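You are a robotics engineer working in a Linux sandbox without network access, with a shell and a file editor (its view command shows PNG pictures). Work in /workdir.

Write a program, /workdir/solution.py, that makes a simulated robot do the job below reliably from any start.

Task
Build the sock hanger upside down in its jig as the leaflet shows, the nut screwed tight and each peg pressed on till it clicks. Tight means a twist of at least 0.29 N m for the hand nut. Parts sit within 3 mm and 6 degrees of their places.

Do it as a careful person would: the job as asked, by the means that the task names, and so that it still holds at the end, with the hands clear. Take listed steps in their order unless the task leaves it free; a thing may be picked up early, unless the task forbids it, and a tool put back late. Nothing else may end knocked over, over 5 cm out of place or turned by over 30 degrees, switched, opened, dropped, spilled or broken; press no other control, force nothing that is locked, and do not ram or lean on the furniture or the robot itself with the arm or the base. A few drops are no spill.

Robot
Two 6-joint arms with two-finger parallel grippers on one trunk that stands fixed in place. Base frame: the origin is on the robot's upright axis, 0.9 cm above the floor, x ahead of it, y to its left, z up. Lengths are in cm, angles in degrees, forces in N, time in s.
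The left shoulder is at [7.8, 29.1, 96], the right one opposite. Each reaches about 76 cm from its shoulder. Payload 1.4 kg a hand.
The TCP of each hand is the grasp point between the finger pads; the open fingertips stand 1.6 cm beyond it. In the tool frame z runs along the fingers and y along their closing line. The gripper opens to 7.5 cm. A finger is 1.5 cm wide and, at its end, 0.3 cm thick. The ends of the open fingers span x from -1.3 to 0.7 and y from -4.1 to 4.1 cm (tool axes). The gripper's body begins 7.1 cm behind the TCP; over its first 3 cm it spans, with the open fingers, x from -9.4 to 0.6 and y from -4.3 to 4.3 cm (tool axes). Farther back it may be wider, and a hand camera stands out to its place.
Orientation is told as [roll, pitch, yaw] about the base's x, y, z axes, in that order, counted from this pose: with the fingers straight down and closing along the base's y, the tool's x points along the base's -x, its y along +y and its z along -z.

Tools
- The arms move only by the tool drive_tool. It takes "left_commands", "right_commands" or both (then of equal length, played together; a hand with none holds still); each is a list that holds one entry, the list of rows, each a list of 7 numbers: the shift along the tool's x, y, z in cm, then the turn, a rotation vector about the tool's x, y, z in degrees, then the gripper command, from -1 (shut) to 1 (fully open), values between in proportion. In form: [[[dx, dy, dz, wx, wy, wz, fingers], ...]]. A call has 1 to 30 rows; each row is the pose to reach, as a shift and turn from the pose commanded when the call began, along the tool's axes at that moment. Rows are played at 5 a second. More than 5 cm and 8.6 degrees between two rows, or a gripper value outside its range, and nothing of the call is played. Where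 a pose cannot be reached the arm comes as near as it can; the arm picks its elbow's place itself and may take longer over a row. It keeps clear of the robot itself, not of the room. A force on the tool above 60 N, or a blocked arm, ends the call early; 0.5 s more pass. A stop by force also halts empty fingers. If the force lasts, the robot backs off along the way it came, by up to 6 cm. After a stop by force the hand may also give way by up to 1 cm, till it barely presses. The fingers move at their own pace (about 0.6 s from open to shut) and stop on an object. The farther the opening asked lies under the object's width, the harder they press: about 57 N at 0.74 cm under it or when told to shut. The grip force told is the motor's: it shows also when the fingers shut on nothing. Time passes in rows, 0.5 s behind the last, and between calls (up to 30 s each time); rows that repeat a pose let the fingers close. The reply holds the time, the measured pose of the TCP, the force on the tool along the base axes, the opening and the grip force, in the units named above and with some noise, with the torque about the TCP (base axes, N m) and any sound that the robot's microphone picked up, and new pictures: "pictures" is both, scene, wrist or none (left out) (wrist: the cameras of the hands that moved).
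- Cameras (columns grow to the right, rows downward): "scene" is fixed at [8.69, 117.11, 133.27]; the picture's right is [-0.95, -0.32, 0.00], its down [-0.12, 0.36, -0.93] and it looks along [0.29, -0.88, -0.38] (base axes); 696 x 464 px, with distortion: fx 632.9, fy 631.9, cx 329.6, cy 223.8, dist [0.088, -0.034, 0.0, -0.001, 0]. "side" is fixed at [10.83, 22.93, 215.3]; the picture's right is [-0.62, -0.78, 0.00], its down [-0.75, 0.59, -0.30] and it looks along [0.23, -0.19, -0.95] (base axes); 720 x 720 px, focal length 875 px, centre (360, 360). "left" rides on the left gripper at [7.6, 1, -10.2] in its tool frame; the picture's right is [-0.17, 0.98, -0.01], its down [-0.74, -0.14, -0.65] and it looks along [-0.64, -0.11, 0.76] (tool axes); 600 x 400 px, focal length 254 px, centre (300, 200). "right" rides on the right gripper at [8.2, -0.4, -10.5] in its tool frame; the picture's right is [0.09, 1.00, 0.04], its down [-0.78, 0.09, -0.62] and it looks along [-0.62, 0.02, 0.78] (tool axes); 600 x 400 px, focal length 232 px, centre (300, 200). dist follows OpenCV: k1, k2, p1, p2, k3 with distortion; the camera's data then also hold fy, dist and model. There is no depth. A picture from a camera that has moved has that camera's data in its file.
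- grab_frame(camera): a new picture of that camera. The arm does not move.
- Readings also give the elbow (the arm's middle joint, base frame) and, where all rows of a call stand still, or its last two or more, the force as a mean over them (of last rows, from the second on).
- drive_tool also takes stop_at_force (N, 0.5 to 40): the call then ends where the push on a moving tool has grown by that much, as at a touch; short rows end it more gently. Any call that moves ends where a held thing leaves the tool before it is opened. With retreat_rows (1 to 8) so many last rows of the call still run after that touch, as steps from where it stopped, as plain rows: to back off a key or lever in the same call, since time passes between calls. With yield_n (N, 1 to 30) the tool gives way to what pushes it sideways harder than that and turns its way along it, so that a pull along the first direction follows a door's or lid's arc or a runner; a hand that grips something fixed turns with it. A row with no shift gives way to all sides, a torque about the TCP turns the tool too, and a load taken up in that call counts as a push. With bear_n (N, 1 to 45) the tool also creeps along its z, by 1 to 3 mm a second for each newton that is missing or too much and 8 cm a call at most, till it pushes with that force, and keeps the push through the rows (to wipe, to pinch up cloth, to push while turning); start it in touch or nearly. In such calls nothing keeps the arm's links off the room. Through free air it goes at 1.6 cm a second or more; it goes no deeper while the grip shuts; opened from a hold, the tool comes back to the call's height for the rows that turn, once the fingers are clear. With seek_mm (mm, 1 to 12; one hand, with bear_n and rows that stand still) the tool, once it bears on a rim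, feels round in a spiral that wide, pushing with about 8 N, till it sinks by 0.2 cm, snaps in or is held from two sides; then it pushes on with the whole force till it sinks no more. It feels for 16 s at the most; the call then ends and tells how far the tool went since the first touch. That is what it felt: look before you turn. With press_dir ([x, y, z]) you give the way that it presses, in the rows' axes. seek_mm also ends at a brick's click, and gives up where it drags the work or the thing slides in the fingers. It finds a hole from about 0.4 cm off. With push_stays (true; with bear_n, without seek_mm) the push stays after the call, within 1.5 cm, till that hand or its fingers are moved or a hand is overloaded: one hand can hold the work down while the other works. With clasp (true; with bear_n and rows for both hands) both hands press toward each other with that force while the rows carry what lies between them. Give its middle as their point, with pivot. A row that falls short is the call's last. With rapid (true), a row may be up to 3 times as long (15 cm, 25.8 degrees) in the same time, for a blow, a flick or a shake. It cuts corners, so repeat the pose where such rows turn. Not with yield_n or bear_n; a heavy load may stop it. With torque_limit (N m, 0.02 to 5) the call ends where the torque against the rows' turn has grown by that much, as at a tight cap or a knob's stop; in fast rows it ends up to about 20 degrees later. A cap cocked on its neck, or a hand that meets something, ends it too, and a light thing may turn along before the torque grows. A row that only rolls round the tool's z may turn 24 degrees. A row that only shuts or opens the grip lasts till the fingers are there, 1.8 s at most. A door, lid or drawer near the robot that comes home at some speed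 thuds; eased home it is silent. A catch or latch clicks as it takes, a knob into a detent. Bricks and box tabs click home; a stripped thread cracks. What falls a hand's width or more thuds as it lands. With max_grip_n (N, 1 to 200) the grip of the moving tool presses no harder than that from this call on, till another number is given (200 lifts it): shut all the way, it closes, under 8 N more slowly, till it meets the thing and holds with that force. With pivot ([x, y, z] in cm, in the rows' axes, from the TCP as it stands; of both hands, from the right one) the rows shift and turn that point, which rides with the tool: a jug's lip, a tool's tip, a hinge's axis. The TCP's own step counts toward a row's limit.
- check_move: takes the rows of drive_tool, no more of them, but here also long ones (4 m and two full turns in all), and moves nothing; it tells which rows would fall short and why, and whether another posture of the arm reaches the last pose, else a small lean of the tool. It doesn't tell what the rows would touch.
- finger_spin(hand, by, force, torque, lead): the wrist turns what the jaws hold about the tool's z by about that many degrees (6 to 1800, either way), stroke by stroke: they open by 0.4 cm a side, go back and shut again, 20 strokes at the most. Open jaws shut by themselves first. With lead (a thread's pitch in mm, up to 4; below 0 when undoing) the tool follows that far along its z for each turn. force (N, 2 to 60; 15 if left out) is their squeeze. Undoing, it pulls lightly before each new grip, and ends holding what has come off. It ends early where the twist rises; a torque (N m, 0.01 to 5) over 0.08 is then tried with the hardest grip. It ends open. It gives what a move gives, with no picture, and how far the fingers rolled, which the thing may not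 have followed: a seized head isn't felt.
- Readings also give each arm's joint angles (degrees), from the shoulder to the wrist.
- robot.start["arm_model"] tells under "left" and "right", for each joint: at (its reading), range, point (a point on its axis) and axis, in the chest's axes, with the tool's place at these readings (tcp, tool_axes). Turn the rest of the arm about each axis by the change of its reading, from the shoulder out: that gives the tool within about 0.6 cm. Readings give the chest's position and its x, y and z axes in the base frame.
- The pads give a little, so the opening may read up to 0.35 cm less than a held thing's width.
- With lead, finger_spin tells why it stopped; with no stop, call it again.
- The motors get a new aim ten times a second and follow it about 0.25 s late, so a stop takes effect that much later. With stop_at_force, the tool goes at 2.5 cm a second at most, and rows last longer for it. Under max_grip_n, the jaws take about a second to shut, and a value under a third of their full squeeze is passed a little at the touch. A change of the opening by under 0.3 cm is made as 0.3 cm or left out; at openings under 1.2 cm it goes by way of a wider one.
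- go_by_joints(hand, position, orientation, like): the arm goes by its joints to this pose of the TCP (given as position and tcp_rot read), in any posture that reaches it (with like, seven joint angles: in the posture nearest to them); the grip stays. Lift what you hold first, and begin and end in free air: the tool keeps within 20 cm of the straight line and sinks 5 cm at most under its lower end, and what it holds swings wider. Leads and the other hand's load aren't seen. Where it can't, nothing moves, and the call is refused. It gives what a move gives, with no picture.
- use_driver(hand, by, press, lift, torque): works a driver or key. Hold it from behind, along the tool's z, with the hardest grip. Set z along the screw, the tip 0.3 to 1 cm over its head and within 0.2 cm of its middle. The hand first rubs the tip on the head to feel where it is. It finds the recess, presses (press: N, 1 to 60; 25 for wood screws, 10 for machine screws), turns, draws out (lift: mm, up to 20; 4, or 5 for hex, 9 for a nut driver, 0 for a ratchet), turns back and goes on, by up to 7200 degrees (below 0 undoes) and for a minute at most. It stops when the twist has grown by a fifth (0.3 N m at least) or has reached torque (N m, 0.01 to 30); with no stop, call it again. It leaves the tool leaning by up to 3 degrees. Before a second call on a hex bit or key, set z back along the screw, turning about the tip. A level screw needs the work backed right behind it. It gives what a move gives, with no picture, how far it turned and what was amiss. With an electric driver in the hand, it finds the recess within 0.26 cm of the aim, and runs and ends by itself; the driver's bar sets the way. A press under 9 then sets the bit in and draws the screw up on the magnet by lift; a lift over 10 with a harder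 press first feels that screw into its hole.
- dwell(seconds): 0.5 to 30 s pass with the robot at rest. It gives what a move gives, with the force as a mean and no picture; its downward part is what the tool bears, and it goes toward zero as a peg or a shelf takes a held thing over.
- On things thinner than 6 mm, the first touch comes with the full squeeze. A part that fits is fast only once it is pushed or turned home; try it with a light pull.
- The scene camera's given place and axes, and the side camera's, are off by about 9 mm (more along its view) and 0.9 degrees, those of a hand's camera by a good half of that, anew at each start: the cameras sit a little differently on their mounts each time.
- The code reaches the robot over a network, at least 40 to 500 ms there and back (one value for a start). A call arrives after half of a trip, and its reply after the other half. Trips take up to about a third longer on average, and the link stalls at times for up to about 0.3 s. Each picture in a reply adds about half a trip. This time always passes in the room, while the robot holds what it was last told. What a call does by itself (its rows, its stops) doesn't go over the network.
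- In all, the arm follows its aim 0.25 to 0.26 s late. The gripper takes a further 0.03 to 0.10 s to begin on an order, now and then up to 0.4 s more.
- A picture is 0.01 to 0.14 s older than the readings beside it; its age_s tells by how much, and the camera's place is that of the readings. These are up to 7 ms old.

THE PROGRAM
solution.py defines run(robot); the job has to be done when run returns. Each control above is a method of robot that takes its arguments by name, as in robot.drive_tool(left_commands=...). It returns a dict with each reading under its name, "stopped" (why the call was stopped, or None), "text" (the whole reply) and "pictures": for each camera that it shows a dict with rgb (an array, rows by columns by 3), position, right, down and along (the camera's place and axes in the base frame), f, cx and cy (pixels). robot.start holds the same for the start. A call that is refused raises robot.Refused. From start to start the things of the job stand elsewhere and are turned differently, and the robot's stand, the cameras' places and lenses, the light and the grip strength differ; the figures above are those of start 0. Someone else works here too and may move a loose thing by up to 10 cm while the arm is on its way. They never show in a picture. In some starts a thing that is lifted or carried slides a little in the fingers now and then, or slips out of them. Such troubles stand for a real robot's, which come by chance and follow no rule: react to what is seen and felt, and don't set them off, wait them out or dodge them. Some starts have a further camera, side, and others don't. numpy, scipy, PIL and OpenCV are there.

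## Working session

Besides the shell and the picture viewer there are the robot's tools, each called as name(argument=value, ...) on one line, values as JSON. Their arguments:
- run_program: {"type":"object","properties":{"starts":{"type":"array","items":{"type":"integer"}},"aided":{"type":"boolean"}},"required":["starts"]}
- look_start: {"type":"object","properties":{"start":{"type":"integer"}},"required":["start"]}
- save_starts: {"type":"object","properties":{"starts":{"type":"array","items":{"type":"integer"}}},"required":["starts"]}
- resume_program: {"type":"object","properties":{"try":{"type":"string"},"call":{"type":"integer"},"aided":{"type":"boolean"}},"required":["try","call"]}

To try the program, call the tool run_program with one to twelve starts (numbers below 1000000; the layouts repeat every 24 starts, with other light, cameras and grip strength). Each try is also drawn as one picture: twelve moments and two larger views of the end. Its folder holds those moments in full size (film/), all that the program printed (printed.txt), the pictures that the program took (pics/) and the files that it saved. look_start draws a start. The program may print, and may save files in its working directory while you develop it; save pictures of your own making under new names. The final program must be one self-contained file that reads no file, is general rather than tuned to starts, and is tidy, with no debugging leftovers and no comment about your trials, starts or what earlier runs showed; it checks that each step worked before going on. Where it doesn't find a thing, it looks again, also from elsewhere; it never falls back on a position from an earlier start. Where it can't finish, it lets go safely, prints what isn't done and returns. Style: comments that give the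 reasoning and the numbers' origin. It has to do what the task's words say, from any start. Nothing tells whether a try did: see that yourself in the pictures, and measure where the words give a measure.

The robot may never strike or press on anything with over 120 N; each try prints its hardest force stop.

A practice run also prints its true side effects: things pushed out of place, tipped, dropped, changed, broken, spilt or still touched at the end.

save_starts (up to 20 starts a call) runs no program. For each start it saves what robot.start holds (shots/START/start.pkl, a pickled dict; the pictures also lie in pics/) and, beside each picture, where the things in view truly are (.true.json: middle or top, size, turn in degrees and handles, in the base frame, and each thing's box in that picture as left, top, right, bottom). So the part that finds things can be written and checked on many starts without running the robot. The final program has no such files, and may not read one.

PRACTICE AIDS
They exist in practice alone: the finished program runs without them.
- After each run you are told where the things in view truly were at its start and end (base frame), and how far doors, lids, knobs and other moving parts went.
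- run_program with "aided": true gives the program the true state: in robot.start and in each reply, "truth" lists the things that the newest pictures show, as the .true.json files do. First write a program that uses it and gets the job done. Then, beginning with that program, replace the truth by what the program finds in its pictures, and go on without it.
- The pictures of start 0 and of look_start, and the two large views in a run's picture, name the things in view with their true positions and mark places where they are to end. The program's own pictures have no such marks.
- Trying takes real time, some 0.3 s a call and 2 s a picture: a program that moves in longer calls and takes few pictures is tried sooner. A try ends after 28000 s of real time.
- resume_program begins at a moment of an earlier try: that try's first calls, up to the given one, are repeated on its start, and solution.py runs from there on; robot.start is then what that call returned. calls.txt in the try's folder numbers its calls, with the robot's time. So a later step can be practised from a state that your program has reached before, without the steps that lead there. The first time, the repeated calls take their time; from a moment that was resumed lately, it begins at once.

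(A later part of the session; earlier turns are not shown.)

View /workdir/pics/m.png

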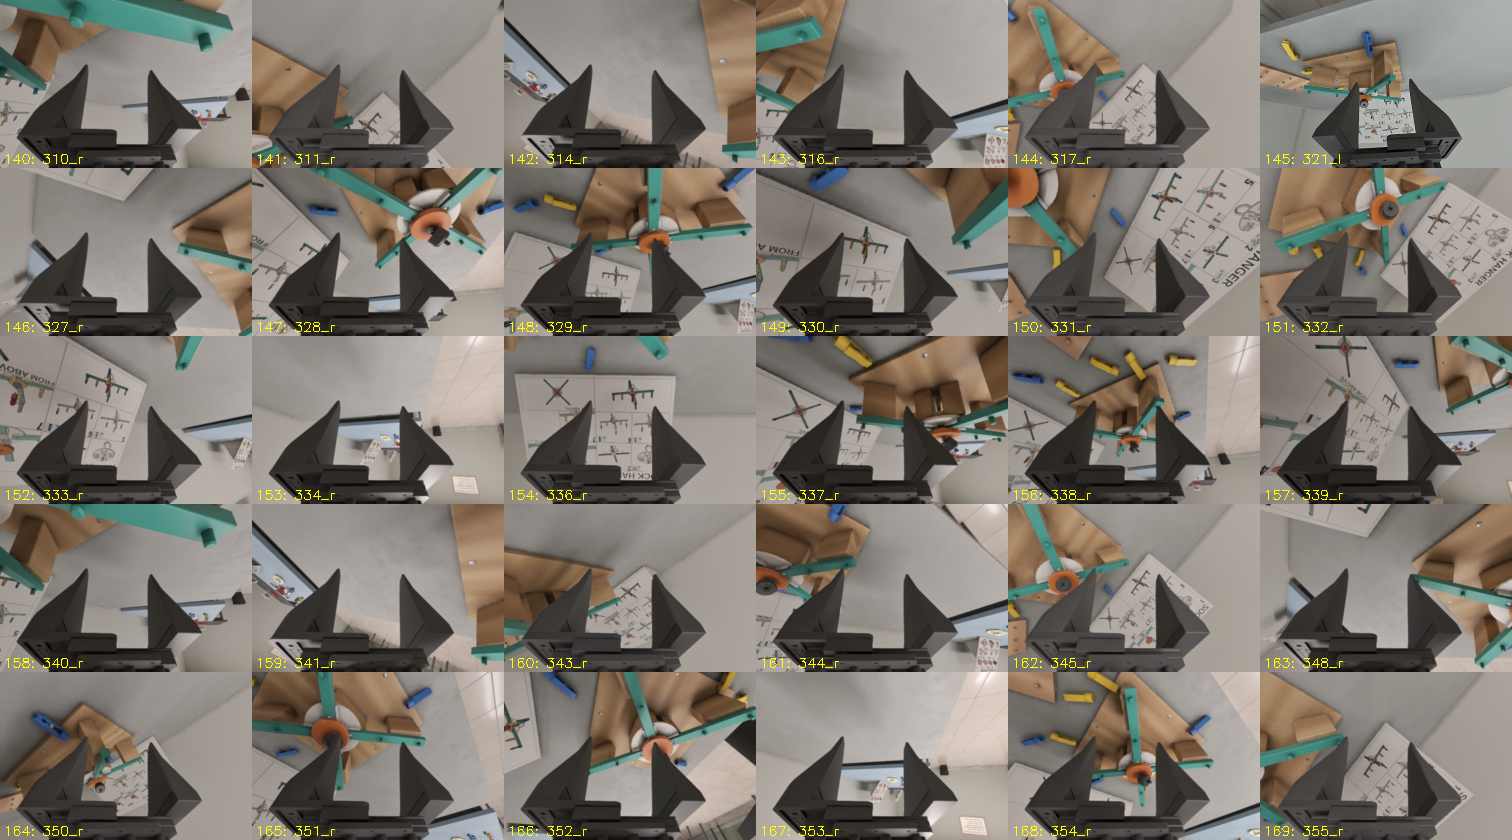

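```bash
cd /workdir; python - <<'E'
import glob,cv2,numpy as np
F=sorted(glob.glob('runs/078_start111/pics/*.png'),key=lambda f:int(f.split('/')[-1].split('_')[0]))
ims=[]
for i in range(62,102):
    im=cv2.resize(cv2.imread(F[i])[70:250,190:410],(187,153)); cv2.putText(im,str(i),(3,148),0,0.5,(0,255,255),1); ims.append(im)
cv2.imwrite('pics/nut111.png',np.vstack([np.hstack(ims[i:i+8]) for i in range(0,40,8)]))
E
```

```text
(no output)
```

View /workdir/pics/nut111.png

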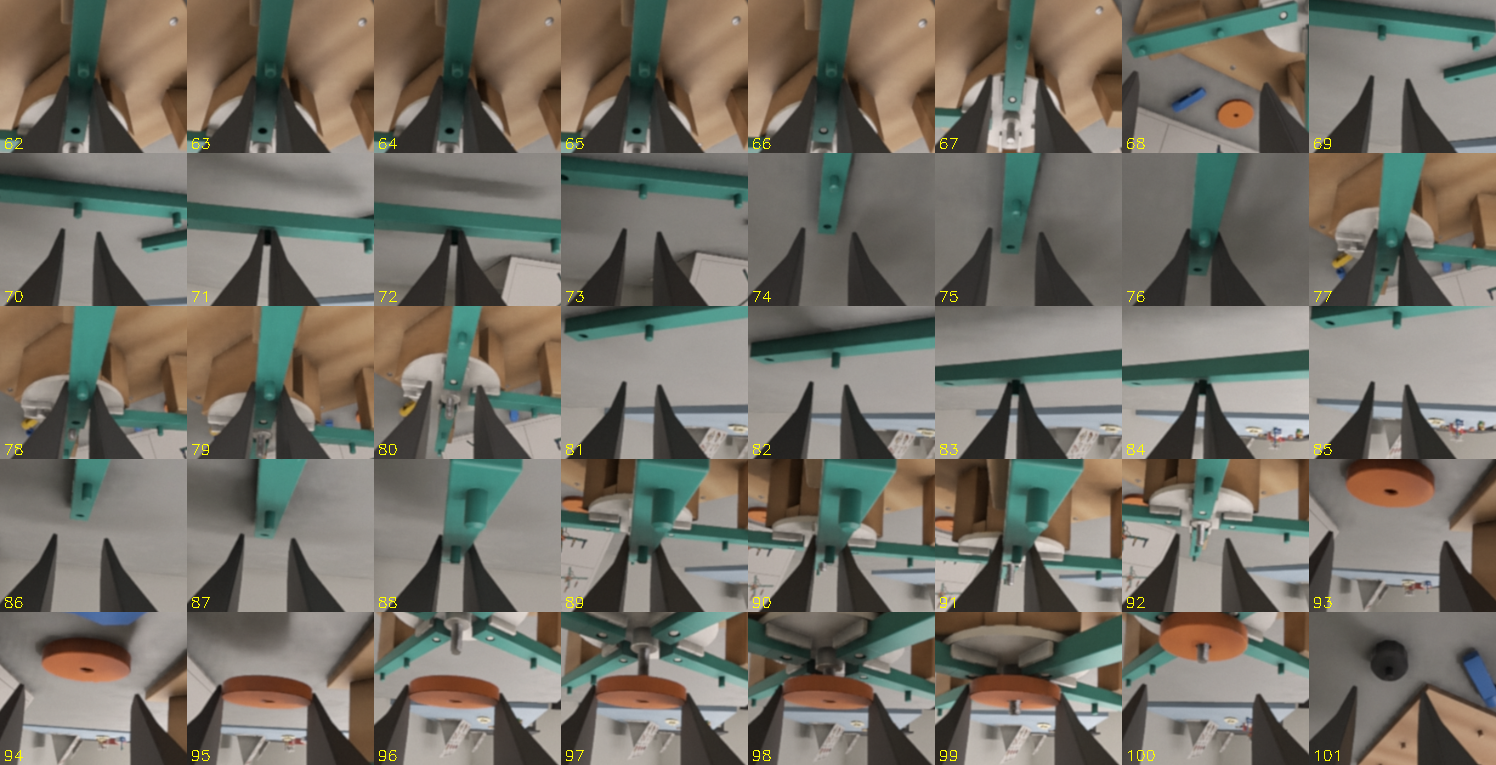

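```bash
cd /workdir; python - <<'E'
import glob,cv2,numpy as np
F=sorted(glob.glob('runs/078_start111/pics/*.png'),key=lambda f:int(f.split('/')[-1].split('_')[0]))
ims=[]
for i in range(102,130):
    im=cv2.imread(F[i])[50:230,190:410].copy(); cv2.putText(im,str(i),(3,175),0,0.5,(0,255,255),1); ims.append(im)
cv2.imwrite('pics/nut111b.png',np.vstack([np.hstack(ims[i:i+7]) for i in range(0,28,7)]))
E
```

```text
(no output)
```

View /workdir/pics/nut111b.png

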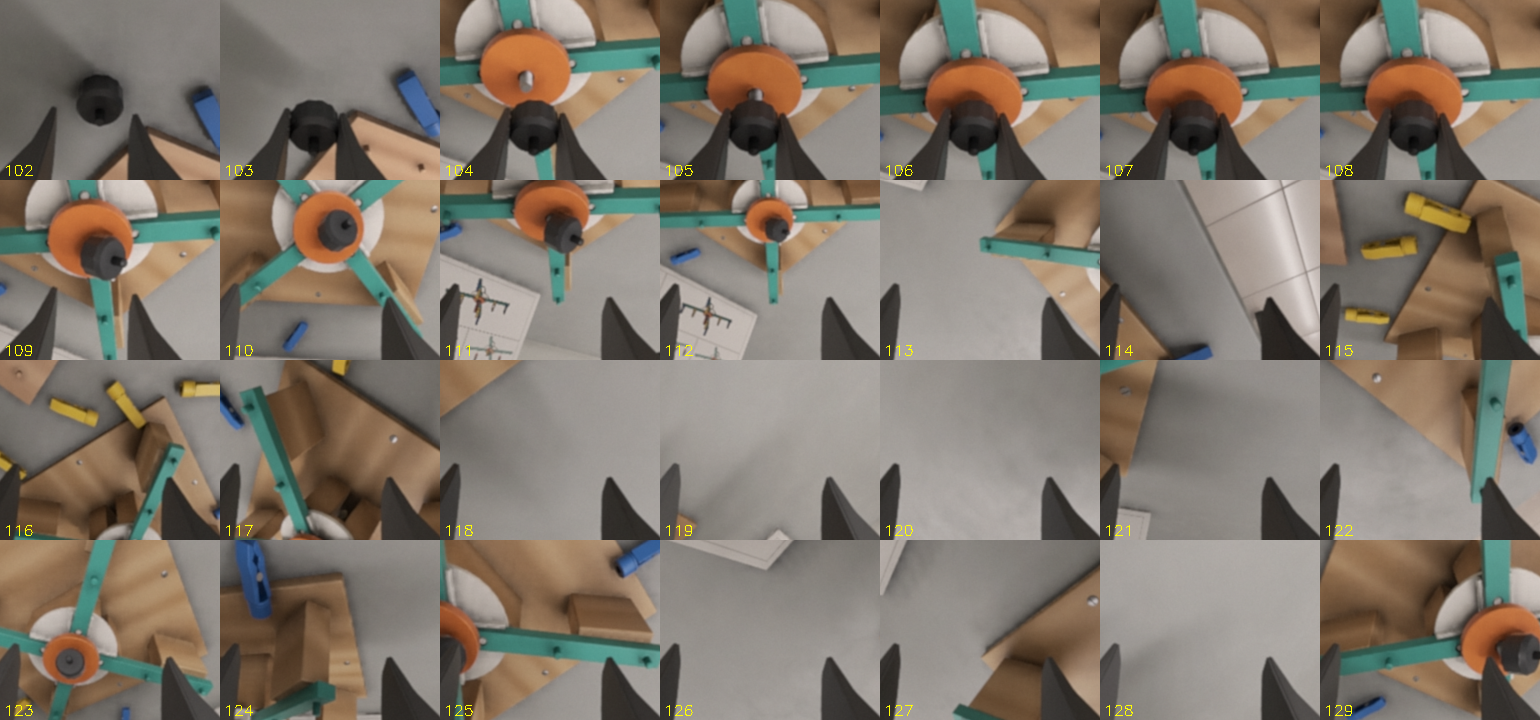

